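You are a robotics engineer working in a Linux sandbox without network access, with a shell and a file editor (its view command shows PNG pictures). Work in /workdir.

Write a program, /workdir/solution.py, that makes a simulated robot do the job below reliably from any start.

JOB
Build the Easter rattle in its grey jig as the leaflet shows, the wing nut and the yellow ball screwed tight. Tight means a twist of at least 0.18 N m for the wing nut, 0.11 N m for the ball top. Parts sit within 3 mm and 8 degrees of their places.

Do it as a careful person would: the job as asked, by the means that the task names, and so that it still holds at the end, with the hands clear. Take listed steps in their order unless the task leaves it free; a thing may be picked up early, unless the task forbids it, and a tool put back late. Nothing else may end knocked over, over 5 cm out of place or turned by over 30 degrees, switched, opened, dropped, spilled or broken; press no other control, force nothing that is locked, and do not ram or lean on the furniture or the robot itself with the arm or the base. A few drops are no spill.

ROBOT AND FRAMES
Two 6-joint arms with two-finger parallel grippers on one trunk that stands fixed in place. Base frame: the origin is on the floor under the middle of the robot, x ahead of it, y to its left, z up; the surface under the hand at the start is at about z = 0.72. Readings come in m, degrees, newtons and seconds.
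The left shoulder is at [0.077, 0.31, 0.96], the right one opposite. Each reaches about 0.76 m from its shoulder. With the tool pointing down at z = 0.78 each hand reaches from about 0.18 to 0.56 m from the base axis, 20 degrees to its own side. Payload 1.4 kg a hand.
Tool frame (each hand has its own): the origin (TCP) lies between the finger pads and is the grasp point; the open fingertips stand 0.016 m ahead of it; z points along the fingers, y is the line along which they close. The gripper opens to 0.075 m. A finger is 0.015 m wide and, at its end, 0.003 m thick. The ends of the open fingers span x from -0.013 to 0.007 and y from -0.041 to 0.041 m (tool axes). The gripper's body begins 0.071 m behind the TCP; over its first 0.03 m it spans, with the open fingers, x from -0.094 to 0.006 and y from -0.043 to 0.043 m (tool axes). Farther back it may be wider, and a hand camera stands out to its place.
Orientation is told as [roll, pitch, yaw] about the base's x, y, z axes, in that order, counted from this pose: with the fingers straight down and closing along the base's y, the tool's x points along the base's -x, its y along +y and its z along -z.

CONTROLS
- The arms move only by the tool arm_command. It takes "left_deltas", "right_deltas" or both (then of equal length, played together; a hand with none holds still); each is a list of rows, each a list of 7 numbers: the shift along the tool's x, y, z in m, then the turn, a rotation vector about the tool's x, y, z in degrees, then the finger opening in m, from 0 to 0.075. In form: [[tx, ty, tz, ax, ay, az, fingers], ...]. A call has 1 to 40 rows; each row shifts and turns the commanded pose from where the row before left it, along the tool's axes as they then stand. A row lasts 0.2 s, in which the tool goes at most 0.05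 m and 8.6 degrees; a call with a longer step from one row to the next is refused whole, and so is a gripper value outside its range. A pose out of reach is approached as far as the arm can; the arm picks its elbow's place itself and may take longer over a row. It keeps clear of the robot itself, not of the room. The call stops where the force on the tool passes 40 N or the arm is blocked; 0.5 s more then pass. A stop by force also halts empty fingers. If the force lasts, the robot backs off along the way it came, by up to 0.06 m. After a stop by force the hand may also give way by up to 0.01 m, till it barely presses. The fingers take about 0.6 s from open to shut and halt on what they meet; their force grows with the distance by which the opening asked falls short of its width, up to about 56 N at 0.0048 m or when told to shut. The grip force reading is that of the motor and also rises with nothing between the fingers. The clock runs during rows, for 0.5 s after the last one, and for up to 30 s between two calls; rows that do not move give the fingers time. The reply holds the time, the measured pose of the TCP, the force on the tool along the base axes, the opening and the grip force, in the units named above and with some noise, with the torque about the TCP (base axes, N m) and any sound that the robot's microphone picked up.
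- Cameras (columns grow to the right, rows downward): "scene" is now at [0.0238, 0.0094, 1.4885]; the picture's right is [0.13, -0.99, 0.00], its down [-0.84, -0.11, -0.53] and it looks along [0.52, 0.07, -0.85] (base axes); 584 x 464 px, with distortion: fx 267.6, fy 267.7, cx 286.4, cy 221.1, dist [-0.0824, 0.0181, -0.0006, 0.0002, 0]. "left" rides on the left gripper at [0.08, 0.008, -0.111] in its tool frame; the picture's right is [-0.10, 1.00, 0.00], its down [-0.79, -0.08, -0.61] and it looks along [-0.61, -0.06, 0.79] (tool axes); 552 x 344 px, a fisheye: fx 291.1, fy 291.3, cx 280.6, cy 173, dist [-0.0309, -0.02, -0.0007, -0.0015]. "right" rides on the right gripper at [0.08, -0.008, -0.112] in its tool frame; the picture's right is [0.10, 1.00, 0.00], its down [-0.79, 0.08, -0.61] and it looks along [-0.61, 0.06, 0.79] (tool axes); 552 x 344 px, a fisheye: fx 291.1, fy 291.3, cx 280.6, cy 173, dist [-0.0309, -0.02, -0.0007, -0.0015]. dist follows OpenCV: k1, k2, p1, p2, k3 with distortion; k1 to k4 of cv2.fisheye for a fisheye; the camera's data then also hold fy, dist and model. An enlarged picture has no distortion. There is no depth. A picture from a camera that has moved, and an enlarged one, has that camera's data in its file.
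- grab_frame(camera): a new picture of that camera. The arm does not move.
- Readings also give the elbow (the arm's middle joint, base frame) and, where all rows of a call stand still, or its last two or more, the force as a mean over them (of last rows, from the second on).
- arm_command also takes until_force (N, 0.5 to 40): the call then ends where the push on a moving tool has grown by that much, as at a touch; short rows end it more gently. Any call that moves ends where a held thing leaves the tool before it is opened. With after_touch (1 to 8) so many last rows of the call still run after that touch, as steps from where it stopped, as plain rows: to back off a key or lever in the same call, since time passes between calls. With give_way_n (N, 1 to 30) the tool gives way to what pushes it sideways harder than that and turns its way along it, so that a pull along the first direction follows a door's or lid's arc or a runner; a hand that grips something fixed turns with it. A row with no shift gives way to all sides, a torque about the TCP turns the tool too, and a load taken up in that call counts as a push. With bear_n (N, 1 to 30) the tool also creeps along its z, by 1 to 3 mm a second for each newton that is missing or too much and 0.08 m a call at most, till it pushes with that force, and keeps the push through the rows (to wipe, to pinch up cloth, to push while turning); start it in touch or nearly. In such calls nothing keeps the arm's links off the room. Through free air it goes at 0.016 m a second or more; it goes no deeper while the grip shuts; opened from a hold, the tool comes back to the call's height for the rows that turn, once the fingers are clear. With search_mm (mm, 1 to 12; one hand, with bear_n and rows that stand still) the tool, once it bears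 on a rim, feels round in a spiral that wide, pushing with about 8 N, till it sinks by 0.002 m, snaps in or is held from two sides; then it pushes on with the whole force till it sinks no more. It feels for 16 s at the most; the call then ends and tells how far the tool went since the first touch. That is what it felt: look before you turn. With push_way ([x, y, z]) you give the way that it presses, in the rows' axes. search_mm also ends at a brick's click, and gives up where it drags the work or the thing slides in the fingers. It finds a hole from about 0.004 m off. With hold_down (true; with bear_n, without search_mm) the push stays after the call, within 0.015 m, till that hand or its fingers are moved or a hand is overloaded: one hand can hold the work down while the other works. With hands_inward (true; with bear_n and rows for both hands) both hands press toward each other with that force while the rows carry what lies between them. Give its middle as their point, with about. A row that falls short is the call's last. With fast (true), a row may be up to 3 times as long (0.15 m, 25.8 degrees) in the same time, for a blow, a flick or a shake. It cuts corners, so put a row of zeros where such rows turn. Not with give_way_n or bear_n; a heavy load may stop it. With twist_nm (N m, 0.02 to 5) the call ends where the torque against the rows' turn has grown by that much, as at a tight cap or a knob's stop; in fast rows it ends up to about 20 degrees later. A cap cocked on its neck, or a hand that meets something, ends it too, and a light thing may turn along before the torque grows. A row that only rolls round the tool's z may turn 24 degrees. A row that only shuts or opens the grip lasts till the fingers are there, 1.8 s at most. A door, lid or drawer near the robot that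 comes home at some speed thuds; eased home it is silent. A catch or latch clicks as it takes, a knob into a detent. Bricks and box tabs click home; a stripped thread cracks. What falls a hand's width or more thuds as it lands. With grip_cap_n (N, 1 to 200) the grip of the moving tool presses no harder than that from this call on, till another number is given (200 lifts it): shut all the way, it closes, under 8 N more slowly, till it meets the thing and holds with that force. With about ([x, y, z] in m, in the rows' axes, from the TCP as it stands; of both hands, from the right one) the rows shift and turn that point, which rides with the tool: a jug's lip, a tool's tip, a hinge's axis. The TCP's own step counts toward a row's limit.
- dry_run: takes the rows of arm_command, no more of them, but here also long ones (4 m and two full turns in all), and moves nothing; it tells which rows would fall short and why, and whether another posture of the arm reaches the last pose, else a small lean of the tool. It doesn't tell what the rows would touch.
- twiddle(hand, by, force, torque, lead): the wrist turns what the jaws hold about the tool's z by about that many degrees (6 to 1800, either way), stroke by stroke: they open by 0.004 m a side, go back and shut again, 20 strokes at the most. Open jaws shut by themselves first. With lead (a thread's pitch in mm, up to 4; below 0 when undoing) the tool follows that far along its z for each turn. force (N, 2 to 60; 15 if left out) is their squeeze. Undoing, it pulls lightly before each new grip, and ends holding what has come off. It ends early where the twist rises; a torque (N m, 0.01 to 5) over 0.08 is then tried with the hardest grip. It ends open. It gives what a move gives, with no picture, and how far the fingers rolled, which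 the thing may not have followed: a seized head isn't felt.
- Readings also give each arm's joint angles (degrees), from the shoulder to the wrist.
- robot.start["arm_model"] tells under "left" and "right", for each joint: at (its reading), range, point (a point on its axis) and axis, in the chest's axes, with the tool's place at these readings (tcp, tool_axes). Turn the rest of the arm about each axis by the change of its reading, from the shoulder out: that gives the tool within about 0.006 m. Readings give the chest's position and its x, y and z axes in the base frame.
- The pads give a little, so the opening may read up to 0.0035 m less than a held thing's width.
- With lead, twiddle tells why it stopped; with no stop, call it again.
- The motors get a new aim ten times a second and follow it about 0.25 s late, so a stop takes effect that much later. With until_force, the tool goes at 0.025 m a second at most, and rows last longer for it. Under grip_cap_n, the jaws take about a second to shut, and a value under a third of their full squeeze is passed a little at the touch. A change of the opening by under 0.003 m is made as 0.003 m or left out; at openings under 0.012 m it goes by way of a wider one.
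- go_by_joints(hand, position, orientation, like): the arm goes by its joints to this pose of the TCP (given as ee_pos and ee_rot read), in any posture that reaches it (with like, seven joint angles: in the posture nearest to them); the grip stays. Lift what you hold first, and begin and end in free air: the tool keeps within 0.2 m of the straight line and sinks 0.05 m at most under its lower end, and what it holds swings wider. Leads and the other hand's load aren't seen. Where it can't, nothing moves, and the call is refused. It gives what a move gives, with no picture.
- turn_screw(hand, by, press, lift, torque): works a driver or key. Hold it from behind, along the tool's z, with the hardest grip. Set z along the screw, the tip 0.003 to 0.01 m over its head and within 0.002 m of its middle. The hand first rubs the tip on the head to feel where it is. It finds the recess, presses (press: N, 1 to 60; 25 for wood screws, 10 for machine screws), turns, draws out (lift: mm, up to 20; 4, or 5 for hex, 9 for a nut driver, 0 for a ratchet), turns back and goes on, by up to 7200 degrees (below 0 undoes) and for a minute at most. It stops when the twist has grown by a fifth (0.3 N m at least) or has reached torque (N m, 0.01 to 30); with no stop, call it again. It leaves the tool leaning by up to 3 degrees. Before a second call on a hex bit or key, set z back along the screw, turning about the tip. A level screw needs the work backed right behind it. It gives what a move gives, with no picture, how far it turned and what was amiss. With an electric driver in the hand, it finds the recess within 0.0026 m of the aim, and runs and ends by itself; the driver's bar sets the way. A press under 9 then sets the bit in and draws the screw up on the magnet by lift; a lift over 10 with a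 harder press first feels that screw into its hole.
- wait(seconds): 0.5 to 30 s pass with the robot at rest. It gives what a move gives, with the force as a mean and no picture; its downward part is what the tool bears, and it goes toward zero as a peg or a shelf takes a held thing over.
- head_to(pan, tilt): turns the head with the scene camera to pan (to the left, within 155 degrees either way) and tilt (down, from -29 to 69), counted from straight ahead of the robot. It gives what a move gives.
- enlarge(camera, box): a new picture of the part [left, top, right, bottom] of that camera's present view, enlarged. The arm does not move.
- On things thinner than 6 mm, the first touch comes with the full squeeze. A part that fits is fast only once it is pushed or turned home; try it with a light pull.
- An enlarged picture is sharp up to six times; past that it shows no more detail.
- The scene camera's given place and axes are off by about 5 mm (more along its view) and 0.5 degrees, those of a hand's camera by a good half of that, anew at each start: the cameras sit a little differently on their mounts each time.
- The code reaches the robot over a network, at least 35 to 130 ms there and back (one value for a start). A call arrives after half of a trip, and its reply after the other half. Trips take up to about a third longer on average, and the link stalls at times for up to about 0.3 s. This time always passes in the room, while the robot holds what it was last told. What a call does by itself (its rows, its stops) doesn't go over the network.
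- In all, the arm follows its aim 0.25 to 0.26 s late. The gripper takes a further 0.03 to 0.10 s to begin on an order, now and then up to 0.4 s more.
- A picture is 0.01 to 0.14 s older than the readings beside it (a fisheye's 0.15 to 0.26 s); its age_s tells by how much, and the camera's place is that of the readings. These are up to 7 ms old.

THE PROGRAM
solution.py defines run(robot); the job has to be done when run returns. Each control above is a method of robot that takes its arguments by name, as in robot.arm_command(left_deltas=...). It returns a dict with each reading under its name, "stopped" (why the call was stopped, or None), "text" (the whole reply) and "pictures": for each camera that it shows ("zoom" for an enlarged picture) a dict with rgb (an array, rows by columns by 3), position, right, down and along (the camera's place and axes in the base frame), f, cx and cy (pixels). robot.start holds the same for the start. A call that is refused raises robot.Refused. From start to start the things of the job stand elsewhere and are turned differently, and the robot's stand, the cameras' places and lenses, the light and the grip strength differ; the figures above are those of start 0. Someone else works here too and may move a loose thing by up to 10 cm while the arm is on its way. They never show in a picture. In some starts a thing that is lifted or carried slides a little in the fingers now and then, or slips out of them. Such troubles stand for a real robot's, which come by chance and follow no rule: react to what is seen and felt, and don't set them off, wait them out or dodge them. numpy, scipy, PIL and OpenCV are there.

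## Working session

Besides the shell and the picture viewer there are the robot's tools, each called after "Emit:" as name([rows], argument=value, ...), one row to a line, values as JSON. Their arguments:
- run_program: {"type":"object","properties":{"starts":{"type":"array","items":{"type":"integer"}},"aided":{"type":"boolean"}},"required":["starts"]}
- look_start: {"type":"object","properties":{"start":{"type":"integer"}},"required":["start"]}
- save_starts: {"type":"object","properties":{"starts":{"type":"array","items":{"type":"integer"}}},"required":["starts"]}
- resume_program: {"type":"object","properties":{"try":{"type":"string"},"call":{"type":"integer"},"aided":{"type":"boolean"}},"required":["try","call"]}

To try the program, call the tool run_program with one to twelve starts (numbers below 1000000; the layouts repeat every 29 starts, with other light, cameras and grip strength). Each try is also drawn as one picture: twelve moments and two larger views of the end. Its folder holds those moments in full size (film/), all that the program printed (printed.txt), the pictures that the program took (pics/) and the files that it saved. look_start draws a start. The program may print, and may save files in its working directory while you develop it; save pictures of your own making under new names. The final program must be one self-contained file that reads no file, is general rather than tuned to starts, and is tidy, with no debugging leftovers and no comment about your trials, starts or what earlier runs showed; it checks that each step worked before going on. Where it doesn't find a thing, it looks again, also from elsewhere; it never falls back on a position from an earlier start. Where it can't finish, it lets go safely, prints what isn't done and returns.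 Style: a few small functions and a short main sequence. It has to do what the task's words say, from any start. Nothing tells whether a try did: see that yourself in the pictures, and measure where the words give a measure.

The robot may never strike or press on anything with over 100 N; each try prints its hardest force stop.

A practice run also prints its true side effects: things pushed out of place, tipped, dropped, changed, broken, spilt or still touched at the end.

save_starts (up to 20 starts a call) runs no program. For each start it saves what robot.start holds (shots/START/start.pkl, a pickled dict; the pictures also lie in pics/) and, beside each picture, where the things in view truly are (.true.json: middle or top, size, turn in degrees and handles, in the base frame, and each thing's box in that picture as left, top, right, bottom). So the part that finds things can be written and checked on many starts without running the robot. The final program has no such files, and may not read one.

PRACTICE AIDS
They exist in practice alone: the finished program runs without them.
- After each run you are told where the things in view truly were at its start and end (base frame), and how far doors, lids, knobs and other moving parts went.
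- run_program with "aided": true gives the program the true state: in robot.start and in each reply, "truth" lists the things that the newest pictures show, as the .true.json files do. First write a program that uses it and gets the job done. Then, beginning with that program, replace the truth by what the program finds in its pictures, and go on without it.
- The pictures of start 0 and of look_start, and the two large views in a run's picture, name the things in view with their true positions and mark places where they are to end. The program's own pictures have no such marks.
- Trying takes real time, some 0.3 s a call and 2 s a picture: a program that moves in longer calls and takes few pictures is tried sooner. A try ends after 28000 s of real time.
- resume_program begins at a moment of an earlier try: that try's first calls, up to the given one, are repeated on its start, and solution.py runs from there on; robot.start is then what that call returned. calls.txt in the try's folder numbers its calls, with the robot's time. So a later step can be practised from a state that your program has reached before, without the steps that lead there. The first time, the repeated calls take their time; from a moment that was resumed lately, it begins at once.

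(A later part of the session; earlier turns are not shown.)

```bash
cd /workdir; sed -n 1,270p src/e_task.py
```

```text
# ---------------------------------------------------------------- the table

ORDER = ('handle', 'plain', 'cog', 'block', 'reed', 'painted', 'nut', 'ball')
SEATS = dict(  # what a part sits on, where (mm), from how high it is threaded on (mm), and its step of symmetry
    handle=('jig', (0, 0, 7.8), 38, 90), plain=('handle', (0, 0, 72), 54, 360), cog=('handle', (0, 0, 80.5), 45, 90),
    block=('plain', (0, 0, 8), 47, 360), reed=('block', (82.5, 0, 0), 26, 180), painted=('block', (0, 0, 25), 22, 360),
    nut=('plain', (166, 0, 41), 14, 15), ball=('handle', (0, 0, 114.2), 12, 15))
BESIDE = dict(handle=['jig'], plain=['jig', 'handle'], cog=['plain', 'handle'], block=['plain'], reed=['plain', 'block', 'cog'],
              painted=['plain', 'block', 'cog', 'handle'], nut=['block', 'painted', 'plain'], ball=['cog', 'painted', 'handle'])
ON_REST = dict(painted=14, plain=7)  # about how high the cheeks lie at first, in mm
IN_RACK = dict(handle=pose([-0.06, 0.02, 0.006]), reed=pose([0.035, 0.03, 0.021]))
TIGHT = dict(nut=0.25, ball=0.2)  # N m: well over the 0.18 and 0.11 that count as tight
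THREAD = dict(nut=0.006, ball=0.004)  # how far above its seat a part meets its thread
MOST_LEAD = np.array([0.004, 0.004, 0, 0.025, 0.025, 0.025])  # of the aim over a part's place, in m and radians


def around(points, margin):
    """The corners of boxes round points."""
    return (np.reshape(points, (-1, 1, 3)) + margin * np.array(list(itertools.product((-1, 1), repeat=3)))).reshape(-1, 3)


def spiral(radius):
    """Points that wind out to a radius and in again."""
    return np.tile(circle(radius, n=10), (3, 1)) * np.sin(np.linspace(0.2, np.pi, 30))[:, None]


def drifts(body, handled):
    """How far a body moves between two looks as a rule; and, for the part being handled, by a slip or a push."""
    if body.name in ('jig', 'fingers'):
        return [0]
    roll = doubt(0, (0, 0, 14 * (body.name == 'nut')))
    if body.arm:
        pivot = adjoint(inv(body.local @ body.middle) @ pose(PAD))
        return [doubt(0.05, 0.2), pivot @ doubt((4, 0.5, 4), (2, 7, 2)) @ pivot.T + roll]
    return [doubt(0.3, 0.3), level_doubt(body.T, (6, 6, 2), (2, 2, 6)) + roll][:1 + handled]


class Workshop:
    """The robot with what it knows of the table."""

    def __init__(self, robot):
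        self.robot, self.belief = robot, Belief()
        self.arms = {side: Arm(robot, name, self.belief) for name, side in SIDES.items()}
        self.head = Body(None, camera_pose(robot.start['pictures']['scene']))
        self.head.lens = robot.start['pictures']['scene']
        self.belief.enrol(self.head, doubt((5, 5, 8), 0.5))
        self.pan = robot.start['head pan, tilt'][0]
        self.things, self.done = {}, []

    def put(self, name, T, mm, degrees, arm=None, like=None):
        """Believe a thing to be at T, give or take so much along and about the room's axes."""
        body = self.things.setdefault(name, Body(SHAPES[name], T, name=name))
        self.belief.place(body, T, level_doubt(T, mm, degrees), arm, self.things.get(like))
        return body

    def ground(self, *without, fitted=()):
        """The table without some things, and with the parts that are going to be fitted."""
        frame = self.things['jig'].T if 'jig' in self.things else pose([0.6, 0, TABLE], rz(self.pan - 90))
        bodies = [b for b in self.things.values() if b.name not in without and not b.arm]
        return Ground(frame, bodies + [Body(SHAPES[n], self.place_of(n)) for n in fitted])

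    def park(self):
        for arm in self.arms.values():
            arm.park(self.pan, self.ground())

    def head_view(self, area, columns, rows):
        """The head camera's view of a rectangle on the table, from several enlarged pictures."""
        steps = np.array([(area[3] - area[2]) / columns, (area[1] - area[2]) / rows])
        tiles = [area[2] + (oblong(0, 1, 0, 1) + at) @ steps for at in np.ndindex(columns, rows)]
        return View([enlarged(self.robot, 'scene', self.head, around(tile, 0.015)) for tile in tiles], self.head)

    def search(self, view, name, area):
        """Look for a thing all over an area. Tells whether it was found."""
        known, shape = list(self.things.values()), SHAPES[name]
        step, mask, fits = 6 if shape.size > 0.1 else 15, coloured(view, name, area, known), [(0, None, None)]
        z = TABLE + ON_REST.get(name, 0) / 1000
        for k, attitude in enumerate(ATTITUDES.get(name, [UPRIGHT])):
            for colour, body in candidates(view, name, rz(np.arange(0, 360, step)) @ attitude, z, mask)[:4 if k else 6]:
                S = doubt((10, 3, 6), (12, 4, 3)) if name == 'plain' else level_doubt(body.T, (3, 3, 2), (1, 1, step / 2))
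                edges, d, _ = locate(view, body, S, known)
                fits.append((max(colour, 0) ** 0.5 * max(edges, 0) ** 2 * (0.65 if k else 1), body.moved(d).T, body.T[:3, :3]))
        score, T, level = max(fits, key=lambda fit: fit[0])
        trace('search', name, score / 10, level[2] if score else '')
        if score < 0.12:
            return False
        if name != 'plain':
            T = pose(apply(T, shape.middle), rot(rotvec(T[:3, :3] @ level.T) * [0, 0, 1]) @ level) @ pose(-shape.middle)
        return self.lay(view, name, T)

    def lay(self, view, name, T):
        """Slide a thing along the line of sight until it lies on the table or, a cheek, on the rest; then measure it."""
        shape, R, pixel = SHAPES[name], T[:3, :3], view.pixels(apply(T, SHAPES[name].middle))
        height = apply(resting(shape, R, np.zeros(2)), shape.middle)[2]
        poses = np.array([resting(shape, R, view.on_level(pixel, height + h), TABLE + h) for h in np.arange(0, 0.024, 0.001)])
        k = ON_REST.get(name, 0)
        if k and 'rest' in self.things:
            beds = [self.things[n] for n in ('rest', 'painted') if n in self.things and n != name]
            k = np.argmax(Ground(self.things['jig'].T, beds, surroundings=False).room(poses, shape.cloud(0.002), 0) > -0.0015)
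        body = self.put(name, poses[k], *(((6, 6, 3), 2) if name == 'plain' else ((6, 6, 0.3), (0.1, 0.1, 2))))
        return self.belief.measure(view, body, self.things.values()) or not self.things.pop(name)

    def search_rack(self, view):
        """The handle and the reed stand in the rack, whichever way round that lies."""
        names = [n for n in IN_RACK if n not in self.things]
        S, known = doubt((1.5, 1.5, 1), 1), list(self.things.values())
        ways = [self.things['rack'].T @ pose(R=R) for R in rz([0, 180])]
        rack = max(ways, key=lambda T: sum(locate(view, Body(SHAPES[n], T @ IN_RACK[n]), S, known)[0] for n in names))
        for name in names:
            if not self.belief.measure(view, self.put(name, rack @ IN_RACK[name], (1.5, 1.5, 0.3), 0.7, like='rack'), known):
                del self.things[name]

    def search_rest(self, view):
        """The painted cheek lies on one half of the rest, and the cheeks hide most of it."""
        known, cheek = list(self.things.values()), self.things['painted'].centre
        ways = [resting(SHAPES['rest'], rz(yaw(cheek)), apply(cheek, [0, y, 0])) for y in (-0.045, 0.045)]
        T = max(ways, key=lambda T: locate(view, Body(SHAPES['rest'], T), doubt((2, 2, 0.2), (0.1, 0.1, 1)), known)[0])
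        if not self.belief.measure(view, self.put('rest', T, (2, 2, 0.2), (0.1, 0.1, 1), like='painted'), known, least=0.4):
            del self.things['rest']

    def survey(self):
        """Find the jig and everything that lies loose, with the arms out of the way."""
        self.park()
        if 'jig' not in self.things:
            area = apply(pose([0.55, 0, TABLE], rz(self.pan - 90)), np.c_[oblong(-0.35, 0.35, -0.2, 0.2), np.zeros(4)])
            if not self.search(self.head_view(area, 2, 1), 'jig', area):
                raise Trouble('the jig was not found')
        area = apply(self.things['jig'].T, WORK_AREA)
        view = self.head_view(area, 4, 2)
        self.measure_all(view, doubt(2, 0.5), 0.45)
        new = [name for name in ON_REST if name not in self.things]
        for name in ('painted', 'block', 'ball', 'rack', 'plain', 'rest', 'cog', 'handle', 'reed', 'nut'):
            if name not in self.things:
                self.search(view, name, area)
            if name == 'rack' and name in self.things:
                self.search_rack(view)
            if name == 'plain' and 'painted' in self.things and 'rest' not in self.things:
                self.search_rest(view)
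        for name in filter(self.things.get, new):
            self.lay(view, name, self.things[name].T)
        return view

    def viewpoint(self, patches, weights):
        """Choose (arm, tool pose, which patches show) for a hand camera to see most of the table's weighted patches."""
        count, ground, options = 3000, self.ground(), []
        targets = patches[RANDOM.choice(len(patches), count, p=weights / weights.sum())]
        R = rz(RANDOM.uniform(0, 360, count)) @ rx(RANDOM.uniform(130, 180, count)) @ rz(RANDOM.uniform(0, 360, count))
        cameras = pose(targets + R @ [0, 0.06, -0.29], R)
        for side, arm in self.arms.items():
            tools = cameras @ inv(arm.camera.local)
            for k in np.flatnonzero((strain(side, tools) < 5) & (ground.room(tools, arm.riders(), 2) > 0.03))[:100]:
                x, y, z = apply(inv(cameras[k]), patches).T
                shows = (abs(x) < 0.55 * z) & (y > -0.55 * z) & (y < 0.05 * z) & (z < 0.42)
                shows[shows] = ~hidden(cameras[k, :3, 3], patches[shows], self.things.values())
                options.append((weights @ shows, arm, tools[k], shows))
        return max(options, key=lambda option: option[0])[1:] if options else None

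    def scout(self, name, near=None):
        """Look for a part with the hands' cameras: near a place, or else first where the head does not see."""
        jig = self.things['jig'].T
        patches = apply(jig, np.mgrid[-0.4:0.5:0.02, -0.22:0.16:0.02, :1].reshape(3, -1).T)
        patches = patches[~hidden(jig[:3, 3] + [0, 0, 10], patches, self.things.values())]
        if near is None:
            weights = 1 + 20. * hidden(self.head.T[:3, 3], patches, self.things.values())
        else:
            weights = np.exp(-norm(patches - near, axis=1) / 0.03)
        for _ in range(8 if near is None else 1):
            choice = name not in self.things and self.viewpoint(patches, weights)
            if not choice:
                break
            arm, tool, shows = choice
            self.arms[-arm.side].park(self.pan, self.ground())
            arm.opening = 0.075
            arm.travel(tool, self.ground())
            view = self.look_round(arm)
            self.search(view, name, [view.on_level(view.size * at, TABLE) for at in oblong(0, 1, 0, 0.7)])
            weights[shows] *= 0.01

    def measure_all(self, view, drift, least):
        """Forget the loose things that do not show where they should."""
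        built = [self.things[n] for n in self.done]
        self.belief.measure(view, self.things['jig'], self.things.values(), fixed=built)
        for name, body in list(self.things.items()):
            others = [b for b in self.things.values() if b is not body]
            if name not in ('jig', *self.done) and len(outline(view, body, others)[0]) > 0.5 * len(outline(view, body, [])[0]):
                if not self.belief.measure(view, body, others, [drift], least=least):
                    trace('lost', name)
                    del self.things[name]

    def measure(self, view, names, handled, bodies):
        """Measure things in a picture. Tells whether the handled one shows; None if it is hidden."""
        named = {body.name: body for body in bodies}
        return {n: self.belief.measure(view, named[n], bodies, drifts(named[n], n == handled)) for n in names}[handled]

    def look(self, arm, name, beside=(), with_head=False):
        """Measure a part and things beside it with the hand's camera, and with the head's too if asked.

        Tells whether the part may be where it is believed to be.
        """
        part, bodies = self.things[name], [*self.things.values(), arm.jaws]
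        view = arm.view(around(apply(part.T, part.shape.corners), 0.015))
        seen = [self.measure(view, [name, *beside] if part.arm else [*beside, name], name, bodies)]
        if with_head:
            view = View([enlarged(self.robot, 'scene', self.head, around(part.centre[:3, 3], 0.09))], self.head)
            seen.append(self.measure(view, dict.fromkeys(['jig', *beside, name]), name, bodies + arm.blinds))
        return any(seen) or False not in seen

    def look_round(self, arm, handled=None):
        """A wide look, to learn the arm's errors from what shows best."""
        view = arm.view(apply(arm.camera.T, around([0, 0, 0.2], 0.08)))
        bodies, built = [*self.things.values(), arm.jaws], [self.things[n] for n in self.done]
        showing = {b: len(outline(view, b, [o for o in bodies if o is not b])[0]) for b in bodies}
        showing[self.things['jig']] += sum(showing.pop(b) for b in built)
        for body in sorted(showing, key=lambda b: (not b.arm, -showing[b])):
            if showing[body] > 40:
                self.belief.measure(view, body, bodies, drifts(body, body.name == handled), built if body.name == 'jig' else ())
        return view

    def place_of(self, name):
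        """Where the jig or a part of the rattle is, or is going to be."""
        return self.things[name].T if name in ('jig', *self.done) else self.seats(name)[0]

    def seats(self, name):
        """All poses at which a part is in its place."""
        base, offset, _, step = SEATS[name]
        T = self.place_of(base) @ pose(np.array(offset) / 1000)
        if name in ('plain', 'painted'):
            T[:2, 3] = apply(self.place_of('handle'), [0, 0, 0.09])[:2]
        return pose(T[:3, 3], rz(yaw(self.things['jig'].T if name == 'plain' else T) + np.arange(0, 360, step)))

    def nearest_seat(self, name, T):
        return min(self.seats(name), key=lambda seat: norm(seat[:3, :3] - T[:3, :3]))

    def offset(self, name):
        """How far a part is above its seat, how far beside it at worst, and the shift and turn that take it there."""
        T, corners = self.things[name].T, SHAPES[name].corners
        seat = self.nearest_seat(name, T)
        if name in TIGHT:
            seat[:3, :3] = rz(yaw(T))
        off = apply(seat, corners) - apply(T, corners)
        return -off[:, 2].mean(), norm(off[:, :2], axis=1).max(), np.r_[off.mean(0), rotvec(seat[:3, :3] @ T[:3, :3].T)]

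    def in_place(self, name):
        above, aside, _ = self.offset(name)
        return above < THREAD.get(name, 0) + 0.003 and aside < 0.005

    # ------------------------------------------------------------ moving parts

    def fetching(self, name, ground):
        """For each arm, the cost of each grasp for lifting a part from where it lies."""
        T = self.things[name].T
        return {side: grasps(name)[2] + grasp_costs(side, name, [T, up(0.04) @ T], ground) for side in self.arms}

    def hemmed_in(self):
        """Later parts that the growing rattle would put out of reach."""
        for k, name in enumerate(ORDER):
            if k > len(self.done) and name in self.things:
                now, then = (min(map(np.min, self.fetching(name, ground).values()))
                             for ground in (self.ground(name), self.ground(*ORDER[:k + 1], fitted=ORDER[:k])))
                if then > now + 2 and then > 4:
                    yield name

    def plan(self, name, fetch=None):
        """Choose (arm, grasp, pose to take the part to, whether that is its seat), or nothing."""
        earlier, own = ORDER[:ORDER.index(name)], grasps(name)[2]
        direct = fetch is None and len(earlier) == len(self.done)
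        fetch = fetch or self.fetching(name, self.ground(name))
        seats, entry = self.seats(name), up(SEATS[name][2] / 1000 + 0.006)
        ground, sure = self.ground(name, *earlier, fitted=earlier), np.flatnonzero(own < MAKESHIFT)
```

```bash
cd /workdir; sed -n 270,520p src/e_task.py; cat dev/wrap.py
```

```text
        ground, sure = self.ground(name, *earlier, fitted=earlier), np.flatnonzero(own < MAKESHIFT)
        at_seat = {s: np.array([grasp_costs(s, name, [G, entry @ G], ground, sure) for G in seats]) for s in self.arms}
        cost, side = min(((fetch[s] + at_seat[s]).min() if direct else np.inf, s) for s in fetch)
        if cost > (10 if name in IN_RACK else 6):
            deliver = {s: own + at_seat[s].min(0) for s in self.arms}
            other, first, k, spot = best_stopover(name, self.things['jig'].T, self.ground(name, fitted=earlier), fetch, deliver)
            if other < cost:
                return self.arms[first], k, spot, False
        if np.isfinite(cost):
            seat, k = np.unravel_index((fetch[side] + at_seat[side]).argmin(), at_seat[side].shape)
            return self.arms[side], k, seats[seat], True

    def opening(self, name, tool, width):
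        """How wide the jaws can open round a part of that width (mm)."""
        extra = 12 if self.ground(name).admits(tool[None], np.array([width]), 12)[0] else 7
        return min(width + extra, 75) / 1000

    def pick(self, arm, name, k):
        """Take a part by a grasp. Tells whether it did; it does not where a near look speaks against the grasp."""
        part, grasp, width = self.things[name], grasps(name)[0][k], grasps(name)[1][k]
        self.arms[-arm.side].park(self.pan, self.ground())
        arm.opening = min(width / 1000 + 0.024, 0.075)
        arm.travel(arm.above(up(0.04) @ part.T @ grasp, np.array([[0, 0, -0.08]])), self.ground())
        self.look_round(arm, name)
        for height in (0.035, 0.015, 0.001):
            tool = part.T @ grasp
            if min(self.ground(name).room(up(0.002) @ tool, *hand_points(width + 6)), slack(arm.side, tool)) < 0:
                return False
            if name == 'nut':
                tool = up(max(TABLE - apply(tool, arm.jaws.shape.corners)[:, 2].min(), -0.003)) @ tool
            arm.opening = self.opening(name, up(0.002) @ part.T @ grasp, width)
            arm.go(up(height) @ tool, max(height / 2, 0.005))
            if height > 0.01 and not self.look(arm, name, ['fingers']):
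                return self.seek(name)
        arm.settle(tool)
        opening, makeshift = arm.opening, grasps(name)[2][k] >= MAKESHIFT
        arm.set_jaws(0)
        if arm.width < 0.001 or abs(arm.width * 1000 - width) > 5 and not makeshift:
            arm.set_jaws(opening)
            return self.seek(name)
        arm.held, arm.grasp = self.put(name, part.T, 1.2, 1.5, arm, name), k
        arm.go(up(0.035) @ arm.tool, 0.006)
        if not makeshift:
            self.watch(arm)
        return True

    def seek(self, name):
        """Look for a part that is not where it was."""
        self.scout(name, self.things.pop(name).centre[:3, 3])

    def watch(self, arm, beside=()):
        if arm.width < 0.001 or not self.look(arm, arm.held.name, beside, bool(beside)):
            raise Trouble(f'the {arm.held.name} does not show in the hand')

    def release(self, arm):
        arm.follow([up(-0.001) @ arm.tool])
        part, arm.held = arm.held, None
        self.put(part.name, part.T, 1.2, 1.5, like=part.name)
        arm.set_jaws(self.opening(part.name, up(0.002) @ arm.tool, round(arm.width * 1000) + 1))
        arm.go(up(0.03) @ arm.tool, 0.008)

    def set_down(self, arm, spot):
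        """Set the held part down on the table."""
        part = arm.held
        goal = lambda height: up(height) @ spot @ inv(part.local)
        arm.travel(goal(0.025), self.ground())
        self.look_round(arm)
        arm.go(goal(0.01))
        seen = self.look(arm, part.name, with_head=True)
        arm.go(goal(0.001), 0.004)
        arm.settle(goal(0), 0.002)
        self.release(arm)
        R = rz(yaw(part.T)) if spot[2, 2] > 0.5 else part.T[:3, :3]
        self.put(part.name, resting(part.shape, R, part.centre[:3, 3]), (2, 2, 0.5), (1, 1, 3), like=part.name)
        if not seen:
            self.seek(part.name)

    def thread_on(self, arm, seat):
        """Lower the held part to its seat, looking and correcting on the way; where it catches, wiggle it."""
        part, name = arm.held, arm.held.name
        entry, floor = SEATS[name][2] / 1000, THREAD.get(name, 0)
        seat = seat @ grasps(name)[0][arm.grasp] @ part.local
        goal = lambda height: up(height) @ self.nearest_seat(name, seat) @ inv(part.local)
        arm.travel(arm.above(goal(entry), arm.riders()), self.ground())
        self.look_round(arm)
        arm.go(goal(entry + 0.012))
        self.watch(arm, BESIDE[name])
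        height, lead, waited = entry + 0.004, np.zeros(6), 0
        arm.go(goal(height), 0.005)
        for _ in range(50):
            self.watch(arm, BESIDE[name])
            above, aside, error = self.offset(name)
            trace('thread', name, above, aside, height, waited, -error, lead)
            if above < floor + 0.001 or waited and self.in_place(name) and (floor or waited > 2):
                return
            error[3:] -= error[3:].clip(-0.001 / part.shape.size, 0.001 / part.shape.size)
            lead = (lead + 0.6 * error).clip(-MOST_LEAD, MOST_LEAD)
            caught, wiggle = above > height + 0.0055, [(0, 0)]
            if caught and waited >= 5:
                height, lead, waited = min(above + 0.008, entry + 0.004), 0 * lead, 0
            elif caught:
                height, waited = max(height - 0.001, above - 0.01), waited + 1
                wiggle = spiral(0.002 + 0.001 * waited)
            elif aside < 0.001 or waited >= 3 or above < entry - 0.003:
                height, waited = min(height - 0.002, above - 0.004), 0
            else:
                waited += 1
            middle = pose(part.centre[:3, 3])
            arm.follow([pose([x, y, 0]) @ middle @ untwist(lead) @ inv(middle) @ goal(height) for x, y in wiggle])
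        raise Trouble(f'the {name} does not go into its place')

    def move(self, name, arm, k, goal, is_seat):
        """Take a part to its seat or to a stopover."""
        if not self.pick(arm, name, k):
            return
        SAVE(self, 'picked', side=arm.side, goal=goal, is_seat=is_seat)
        if is_seat:
            self.thread_on(arm, goal)
            self.release(arm)
            self.inspect(arm, name)
        else:
            self.set_down(arm, goal)

    # ------------------------------------------------------------ screwing

    def plan_strokes(self, name):
        """Choose (arm, grasp, the part's yaw where a stroke starts) for screwing by quarter turns."""
        tools, widths, costs = grasps(name)
        among = np.flatnonzero((widths > 20) & (costs < 1) & (tools[:, 2, 2] < -0.5) & (tools[:, 2] @ np.r_[PAD, 1] < 0.0115))
        ground, options = self.ground(name), []
        for side, seat in itertools.product(self.arms, self.seats(name)):
            cost = grasp_costs(side, name, [seat, up(0.03) @ seat, *seat @ pose(R=rz([15, -30, -60, -100]))], ground, among)
            options.append((cost.min(), self.arms[side], tools[cost.argmin()], yaw(seat)))
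        cost, *best = min(options, key=lambda option: option[0])
        if not np.isfinite(cost):
            raise Trouble(f'no grasp turns the {name}')
        return best

    def inspect(self, arm, name):
        """Measure a part that is on the jig. Gives its height above its seat."""
        if not self.look(arm, name, BESIDE[name], True):
            raise Trouble(f'the {name} does not show in its place')
        trace('inspect', name, *self.offset(name), TRUTH(name))
        return self.offset(name)[0]

    def on_stud(self, name, height, angle, degrees=8):
        T = pose(self.seats(name)[0][:3, 3] + [0, 0, np.clip(height, 0, THREAD[name] + 0.0005)], rz(angle))
        self.put(name, T, (0.5, 0.5, 0.6), (1, 1, degrees), like=SEATS[name][0])

    def stroke(self, arm, name, turn, near, torques):
        """Turn the gripped part clockwise by about so many degrees. Gives how far it went and whether it is tight.

        Near its seat the part is turned bit by bit. The median of the torques felt so far is the joints' friction.
        """
        axis, grip = pose(self.things[name].T[:3, 3]), arm.tool
        at = lambda angle: up(-0.002) @ axis @ pose(R=rz(-angle)) @ inv(axis) @ grip
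        twist_felt = lambda count: np.mean(torques[-count:]) - np.median(torques)
        angle, width, tight, slipping = 0, arm.width, False, False
        while not tight and not slipping and angle < turn + (8 if twist_felt(1) > 0.06 else -1):
            step = 2.5 if twist_felt(1) > 0.06 else min(15 if near else turn, turn - angle)
            arm.follow([at(a) for a in np.linspace(angle, angle + step, int(step / 8) + 2)[1:]])
            angle += step
            torques.append(arm.reply[arm.name + '_wrist_torque'][2])
            slipping = twist_felt(2) > 0.1 and arm.width < width - 0.0006
            tight = near and twist_felt(2) > TIGHT[name] - 0.04 * slipping
            trace('  piece', round(angle), round(-yaw(arm.tool @ inv(grip))), twist_felt(1) / 10, TRUTH(name)) if twist_felt(1) > 0.06 else 0
        return -yaw(arm.tool @ inv(grip)), tight

    def screw(self, name):
        """Turn a part that sits on its stud, stroke by stroke, until it is tight."""
        part = self.things[name]
        arm, grasp, start = self.plan_strokes(name)
        tool = lambda angle: pose(part.T[:3, 3], rz(angle)) @ up(-0.0025) @ grasp
        self.arms[-arm.side].park(self.pan, self.ground())
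        self.on_stud(name, self.offset(name)[0], yaw(part.T))
        arm.opening, torques = 0.05, [0.04] * 3
        arm.travel(arm.above(tool(start), arm.riders()), self.ground())
        self.look_round(arm)
        arm.go(up(0.02) @ tool(start))
        self.on_stud(name, self.inspect(arm, name), yaw(part.T))
        arm.go(tool(start))
        for _ in range(60):
            height = self.inspect(arm, name)
            angle = start + ((yaw(part.T) - start + 75) % 90 - 75 if name == 'nut' else 0)
            SAVE(self, 'stroke', side=arm.side)
            arm.go(tool(angle))
            arm.settle(tool(angle), 0.002)
            arm.set_jaws(0)
            turned, tight = self.stroke(arm, name, angle - start + 90, height < 0.0035, torques) if arm.width > 0.009 else (0, 0)
            self.on_stud(name, height - turned / 360 * 0.001, yaw(part.T) - turned, 8 if turned else 40)
            arm.set_jaws(0.05)
            if tight:
                return arm.go(up(0.03) @ arm.tool, 0.008)
            arm.follow([tool(a) for a in np.linspace(angle - turned, start, 13)])
        raise Trouble(f'the {name} does not get tight')

    # ------------------------------------------------------------ the job

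    def step(self):
        """Do the next thing that brings the rattle on."""
        name = ORDER[len(self.done)]
        if name not in self.things:
            self.survey()
            self.scout(name)
        if name not in self.things:
            raise Trouble(f'the {name} was not found')
        if self.in_place(name):
            if name in TIGHT:
                self.screw(name)
            return self.done.append(name)
        for name in [*self.hemmed_in(), name]:
            plan = self.plan(name)
            if plan:
                return self.move(name, *plan)
        raise Trouble(f'no grasp reaches the {name}')

    def recover(self):
        """Empty the hands and look at the table anew."""
        for side, arm in self.arms.items():
            if arm.held and arm.width > 0.001:
                only = np.where(np.arange(len(grasps(arm.held.name)[0])) == arm.grasp, 0, np.inf)
                plan = self.plan(arm.held.name, {side: only})
                self.set_down(arm, plan[2]) if plan else self.release(arm)
            elif arm.held:
                del self.things[arm.held.name]
                arm.held = None
            elif arm.opening == 0:
                arm.set_jaws(arm.width + 0.012)
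        self.survey()


def SAVE(*a, **k):
    pass


def trace(*a):
    pass


def TRUTH(name):
    pass


def NOTE(*a):
    pass
"""dev wrapper: logging, overlays, checkpoints"""
import pickle,time,os,sys,traceback
import numpy as np,cv2
import rattle as r, dbg
from rattle import *
np.set_printoptions(precision=1,suppress=True,linewidth=220)
LOG=None
class Counted:
    def __init__(s,robot,n=0): s._r=robot; s.n=n; s.start=robot.start; s.Refused=robot.Refused; s.truth={}; s.t=0
    def __getattr__(s,k):
        f=getattr(s._r,k)
        def g(**a):
            s.n+=1; x=f(**a); s.t=x.get('time_s',s.t)
            for t in (x.get('truth') or []): s.truth[t['name']]=t
            s.last=x; return x
        return g
RB=None
def log(*a):
    global LOG
    if LOG is None: LOG=open('log.txt','a',buffering=1)
    print(f'[{RB.n} {RB.t:.0f}s]',*a,file=LOG)
def md(d): return np.r_[d[:3]*1000,np.degrees(d[3:])]
def trace(tag,*a): log(tag,*[md(x) if isinstance(x,np.ndarray) and x.shape==(6,) else round(x*1000,1) if isinstance(x,float) else x for x in a])
r.trace=trace
TN=dict(nut='wing nut',ball='ball top',handle='rattle handle',plain='plain cheek',cog='cog wheel',block='slotted end block',reed='wooden reed',painted='painted cheek')
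def TRUTH(n):
    t=RB.truth.get(TN[n]); return f"true {t['centre']} {t['yaw']} {t['tilt']}" if t else ''
r.TRUTH=TRUTH
SC=[];DATA=[]
import atexit
def dump(): pickle.dump(DATA,open('data.pkl','wb'))
def NOTE(body,fits,best):
    s,d,_=fits[best]
    if s: SC.append(f"{body.name}{'' if s>=.3 else '!'}{'*' if best else ''} {s:.2f}{f'({fits[0][0]:.2f})' if best else ''} {norm(d[:3])*1000:.1f}/{np.degrees(norm(d[3:])):.1f}")
r.NOTE=NOTE
_view=Arm.view
def view(self,points):
    v=_view(self,points); r._view=v
    os.makedirs('lk',exist_ok=True)
    with open(f'lk/{RB.n}.pkl','wb') as f: P(f).dump((W,self.side,cv2.imencode('.jpg',v.rgb,[1,96])[1].tobytes(),v.f,v.c))
    return v
Arm.view=view
_look=Workshop.measure
def look(self,arm,points,names,*a,**k):
    SC.clear(); x=_look(self,arm,points,names,*a,**k); v=arm
    os.makedirs('ov',exist_ok=True)
    cv2.imwrite(f'ov/{RB.n:04d}.jpg',dbg.draw(v,[b for b in a[0] if b.name]),[1,90])
    log('  look' if v.camera.arm else '  lookH',f'f{v.f:.0f}','; '.join(SC)); return x
Workshop.measure=look
_send=Arm.send
def send(self,aims,*a,**k):
    try: _send(self,aims,*a,**k)
    finally: logsend(self,aims)
def logsend(self,aims,k={}):
    n=self.name; R=self.reply; x=R['stopped'] or ' '.join(l[-110:] for l in R['text'].split('\n') if ': ' not in l[:28] and 'joints allow' not in l)
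    lead=np.r_[(self.aim-self.read)[:3,3]*1000,np.degrees(rotvec(self.aim[:3,:3]@self.read[:3,:3].T))]
    log('  ',n[0],len(aims),'at',self.tool[:3,3]*1000,'lead',lead,'F',np.array(R[n+'_ft_force']),'M',np.array(R[n+'_wrist_torque'])*100,f"w{self.width*1000:.1f} g{R[n+'_grip_force']:.0f}",x or '',{k:v for k,v in k.items() if k!='rest'} or '',R.get('sound') or '')
    DATA.append((RB.n,self.side,self.aim,self.read,R[n+'_ft_force'],R[n+'_wrist_torque'],bool(self.held)))
Arm.send=send
for nm in ('scout','plan','pick','set_down','thread_on','screw','recover'):
    def mk(nm,f):
        def g(self,*a,**k):
            log('==',nm,*[x if isinstance(x,(str,int,np.integer)) else getattr(x,'name','') for x in a]); return f(self,*a,**k)
        return g
    if hasattr(Workshop,nm): setattr(Workshop,nm,mk(nm,getattr(Workshop,nm)))
_lr=Workshop.look_round
def look_round(self,arm,*a):
    SC.clear(); x=_lr(self,arm,*a); v=r._view; os.makedirs('ov',exist_ok=True)
    cv2.imwrite(f'ov/{RB.n:04d}.jpg',dbg.draw(v,[*self.things.values(),arm.jaws]),[1,90])
    log('  round','; '.join(SC)); return x
Workshop.look_round=look_round
class P(pickle.Pickler):
    def persistent_id(s,o):
        if o is RB: return 'robot'
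        if isinstance(o,np.ndarray) and o.dtype==np.uint8 and o.ndim==3: return o.shape
        if isinstance(o,Shape):
            for k,v in SHAPES.items():
                if v is o: return k
class U(pickle.Unpickler):
    def persistent_load(s,k): return RB if k=='robot' else np.zeros(k,np.uint8) if isinstance(k,tuple) else SHAPES[k]
def save(w,tag='',**extra):
    os.makedirs('ck',exist_ok=True)
    with open(f'ck/{RB.n}.pkl','wb') as f: P(f).dump((w,extra))
    log('CHECKPOINT',RB.n,tag)
def begin(robot,ck=None):
    global RB,W
    RB=Counted(robot,ck[1] if ck else 0)
    W,x=U(open(f'/workdir/runs/{ck[0]}/ck/{ck[1]}.pkl','rb')).load() if ck else (Workshop(RB),{})
    return W,x
r.SAVE=save

_sv=Workshop.survey
def survey(self):
    log('== survey'); SC.clear(); v=_sv(self); os.makedirs('ov',exist_ok=True)
    cv2.imwrite(f'ov/{RB.n:04d}.jpg',dbg.draw(v,list(self.things.values())),[1,90])
    log('  look head','; '.join(SC),'missing',set(SHAPES)-set(self.things)); return v
Workshop.survey=survey
def main(robot,ck=None,until=8,most=8,hook=None):
    w,x=begin(robot,ck); mishaps=0; bad=False; t0=time.time()
    try:
        if hook: hook(w,x)
        for _ in range(60):
            if len(w.done)>=until or mishaps>most: break
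            try:
                if bad: bad=False; w.recover()
                n=len(w.done); w.step()
                save(w,'done '+w.done[-1] if len(w.done)>n else 'step')
            except Trouble as t:
                log('== TROUBLE',t); print('trouble',RB.n,t); mishaps+=1; bad=True; save(w,'trouble')
        w.park()
    except Exception: log(traceback.format_exc()); print(traceback.format_exc()[-300:])
    print('done',len(w.done),f'real {time.time()-t0:.0f}s cpu {time.process_time():.0f}s'); dump()
```

```bash
cd /workdir/dev; cat lv.py; python lv.py 028_start5 500 720 t | cut -c1-200 | head -150
```

```text
"""compact log view: lv.py dir from to [mode]"""
import sys,re,glob
d=glob.glob(f'/workdir/runs/{sys.argv[1]}*')[0]; a,b=int(sys.argv[2]),int(sys.argv[3]); mode=sys.argv[4] if len(sys.argv)>4 else 'alt'
for l in open(d+'/log.txt'):
    m=re.match(r'\[(\d+) (\d+)s\] (.*)',l)
    if not m:
        if 'File' in l or 'Trouble' in l or 'Error' in l: print(l.rstrip()[:150])
        continue
    n=int(m[1]); t=m[3]
    if not a<=n<=b: continue
    kind='a' if re.match(r'\s+[lr] \d',t) else 'l' if re.match(r'\s+(look|round)',t) else 'e' if t.startswith(('==','CHECK')) else 't'
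    if kind in mode or kind=='e': print(n,re.sub(r'\[ +','[',re.sub(r' +',' ',t)).strip()[:230])
502 thread reed 12.8 0.6 15.8 1 [-0.3 -0.4 12.8 -0.1 -0.1 0.1] [-0.8 -0.3 0. 0.1 0.2 -0. ]
505 thread reed 13.3 0.9 8.8 0 [0.3 0.5 13.3 0.5 -0.4 0.3] [-0.6 -0.1 0. 0.1 0.2 -0. ]
508 thread reed 8.8 0.8 6.8 0 [0.3 -0.1 8.8 0.1 -0.3 0.4] [-0.8 -0.3 0. 0.1 0.2 -0. ]
511 thread reed 8.0 0.8 4.8 0 [0.6 0.2 8. 0.1 0. -0.2] [-1. -0.3 0. 0.1 0.2 -0. ]
514 thread reed 2.9 0.6 2.8 0 [0.4 -0.1 2.9 0.1 -0.3 -0.2] [-1.4 -0.4 0. 0.1 0.2 -0. ]
517 thread reed 1.5 1.4 -1.1 0 [-0.7 -0.1 1.5 0.3 -0.6 0.4] [-1.6 -0.3 0. 0.1 0.2 -0. ]
520 thread reed 2.2 0.8 -3.1 0 [-0.4 0. 2.2 0.6 -0.5 0.2] [-1.2 -0.2 0. 0.1 0.3 -0. ]
523 thread reed 1.9 1.1 -5.1 0 [-0.4 0.5 1.9 0.6 -0.4 0.5] [-0.9 -0.3 0. -0. 0.3 -0. ]
526 thread reed 0.9 2.7 -6.1 1 [-0.3 2.5 0.9 1.3 -0.6 0.2] [-0.7 -0.5 0. -0.2 0.3 -0.1]
531 inspect reed -0.7 3.0 [-0.5 -2.7 0.7 -0.7 1.7 0.3]
531 CHECKPOINT 531 step
531 CHECKPOINT 531 done reed
531 == plan painted
531 == pick left painted 1287
549 CHECKPOINT 549 picked
549 == thread_on left
559 thread painted 25.7 2.5 26.0 0 [0.6 2.3 25.7 0.4 -0.2 0.2] [0. 0. 0. 0. 0. 0.]
562 thread painted 25.1 1.4 26.0 1 [0. 1.2 25.1 0.5 -0.1 0.3] [-0.4 -1.4 0. -0.1 0. 0. ]
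565 thread painted 25.4 0.4 26.0 2 [-0.3 -0. 25.4 0.2 -0.2 -0.1] [-0.4 -2.1 0. -0.2 0. -0. ]
568 thread painted 21.4 0.4 21.4 0 [-0.2 0. 21.4 0.2 -0.1 -0.1] [-0.2 -2. 0. -0.2 0. -0. ]
571 thread painted 19.6 1.1 17.4 0 [0.8 -0.5 19.6 0.1 -0.3 -0.1] [-0.1 -2.1 0. -0.2 0. -0. ]
574 thread painted 19.6 1.0 17.4 1 [0.8 -0.3 19.6 0.1 -0.3 -0.1] [-0.5 -1.8 0. -0.2 0. -0. ]
577 thread painted 19.1 1.1 17.4 2 [0.8 -0.4 19.1 0.1 -0.4 -0.1] [-1. -1.6 0. -0.2 0.1 -0. ]
580 thread painted 19.1 0.8 17.4 3 [0.5 -0.5 19.1 0.1 -0.4 -0. ] [-1.4 -1.3 0. -0.2 0.1 -0. ]
583 thread painted 18.6 1.0 15.1 0 [0.6 -0.6 18.6 0. -0.4 -0. ] [-1.8 -1. 0. -0.2 0.2 -0. ]
586 thread painted 17.6 1.1 13.1 0 [0.2 -1. 17.6 -0.5 -0.4 0.1] [-2.1 -0.6 0. -0.2 0.3 -0. ]
589 thread painted 17.3 1.1 11.1 0 [0.3 -0.9 17.3 -0.6 -0.4 0. ] [-2.2 -0. 0. -0.1 0.4 -0. ]
592 thread painted 15.6 1.6 10.1 1 [0. -1.4 15.6 -1.6 -0.7 0.1] [-2.4 0.5 0. 0.1 0.5 -0. ]
595 thread painted 15.3 1.8 8.1 0 [0.5 -1.3 15.3 -1. -0.2 0.3] [-2.4 1.4 0. 0.9 0.7 -0. ]
598 thread painted 13.9 2.1 7.1 1 [0.3 -1.7 13.9 -2.5 -0. -0.1] [-2.7 2.2 0. 1.4 0.7 -0.1]
601 thread painted 12.8 1.7 6.1 2 [-0.4 -1.2 12.8 -3.3 -0. -0. ] [-2.9 3.2 0. 1.4 0.7 -0.1]
604 thread painted 11.7 1.1 5.1 3 [-0.8 0.1 11.7 -3.7 -0.3 -0.1] [-2.6 3.9 0. 1.4 0.7 -0.1]
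607 thread painted 4.0 3.4 4.1 4 [-2.3 2. 4. -2.6 -0.1 -0.1] [-2.1 3.9 0. 1.4 0.7 -0.1]
610 thread painted -1.8 2.7 -0.0 0 [-1.3 2.1 -1.8 1.2 0.7 -0.1] [-0.8 2.6 0. 1.4 0.7 -0.1]
615 inspect painted -4.1 2.6 [1. -1.8 4.1 -0.7 -1.5 0.3]
615 CHECKPOINT 615 step
615 CHECKPOINT 615 done painted
615 == plan nut
615 == pick left nut 740
629 CHECKPOINT 629 picked
629 == thread_on left
639 thread nut 22.0 3.0 18.0 0 [-0.6 2.9 22. 0.2 -0. 0. ] [0. 0. 0. 0. 0. 0.]
642 thread nut 21.1 2.0 18.0 1 [1.3 1.5 21.1 0. -0.4 -0. ] [0.3 -1.8 0. 0. 0. 0. ]
645 thread nut 21.7 1.1 18.0 2 [1. 0.4 21.7 0.1 -0.5 -0. ] [-0.5 -2.7 0. 0. 0. 0. ]
648 thread nut 22.0 0.7 18.0 3 [0.3 -0.6 22. 0.1 -0.4 -0. ] [-1.1 -2.9 0. 0. 0. 0. ]
651 thread nut 22.0 0.7 16.0 0 [0.3 -0.6 22. 0. -0.6 -0. ] [-1.3 -2.5 0. 0. 0. 0. ]
654 thread nut 17.7 2.0 15.0 1 [-1.6 -1.1 17.7 -0.1 -0.5 -0. ] [-1.4 -2.1 0. 0. 0. 0. ]
657 thread nut 17.8 1.6 15.0 2 [-1.5 -0.2 17.8 -0.1 -0.3 -0. ] [-0.5 -1.5 0. 0. 0. 0. ]
660 thread nut 19.8 1.5 15.0 3 [1.2 -0.9 19.8 -0.2 -0.7 -0. ] [0.4 -1.4 0. 0. 0. 0. ]
663 thread nut 18.9 1.2 13.0 0 [0.9 -0.7 18.9 -0.2 -0.8 -0. ] [-0.3 -0.8 0. 0. 0. 0. ]
666 thread nut 14.1 1.4 12.0 1 [-0.5 1.2 14.1 -0.1 -0.3 -0. ] [-0.8 -0.4 0. 0. 0. 0. ]
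669 thread nut 14.6 0.6 12.0 2 [-0.4 0.4 14.6 -0.2 -0.3 -0. ] [-0.5 -1.1 0. 0. 0. 0. ]
672 thread nut 13.9 0.6 10.0 0 [-0.2 0.5 13.9 -0.2 -0.4 -0. ] [-0.2 -1.3 0. 0. 0. 0. ]
675 thread nut 13.2 0.6 8.0 0 [0.2 0.6 13.2 -0.3 -0.7 -0. ] [-0.1 -1.6 0. 0. 0. 0. ]
678 thread nut 13.1 1.7 6.0 0 [1.6 -0.2 13.1 -0.4 -0.9 -0. ] [-0.2 -2. 0. 0. 0. 0. ]
681 thread nut 11.2 0.8 5.0 1 [0.2 0.6 11.2 1.1 -1.3 -0. ] [-1.2 -1.9 0. 0. 0. 0. ]
684 thread nut 7.3 2.5 4.0 2 [1.6 -1.8 7.3 -0.2 -1. -0. ] [-1.3 -2.2 0. 0. 0. 0. ]
689 inspect nut 5.1 11.7 [-2. 11.3 -5.1 2.9 1.5 -0. ]
689 CHECKPOINT 689 step
689 == plan nut
689 == pick left nut 752
705 CHECKPOINT 705 picked
705 == thread_on left
715 thread nut 16.4 1.5 18.0 0 [1.2 0.9 16.4 0.2 -0.2 0. ] [0. 0. 0. 0. 0. 0.]
718 thread nut 16.1 1.3 18.0 1 [1.1 0.7 16.1 0.2 -0.3 0. ] [-0.7 -0.5 0. 0. 0. 0. ]
```

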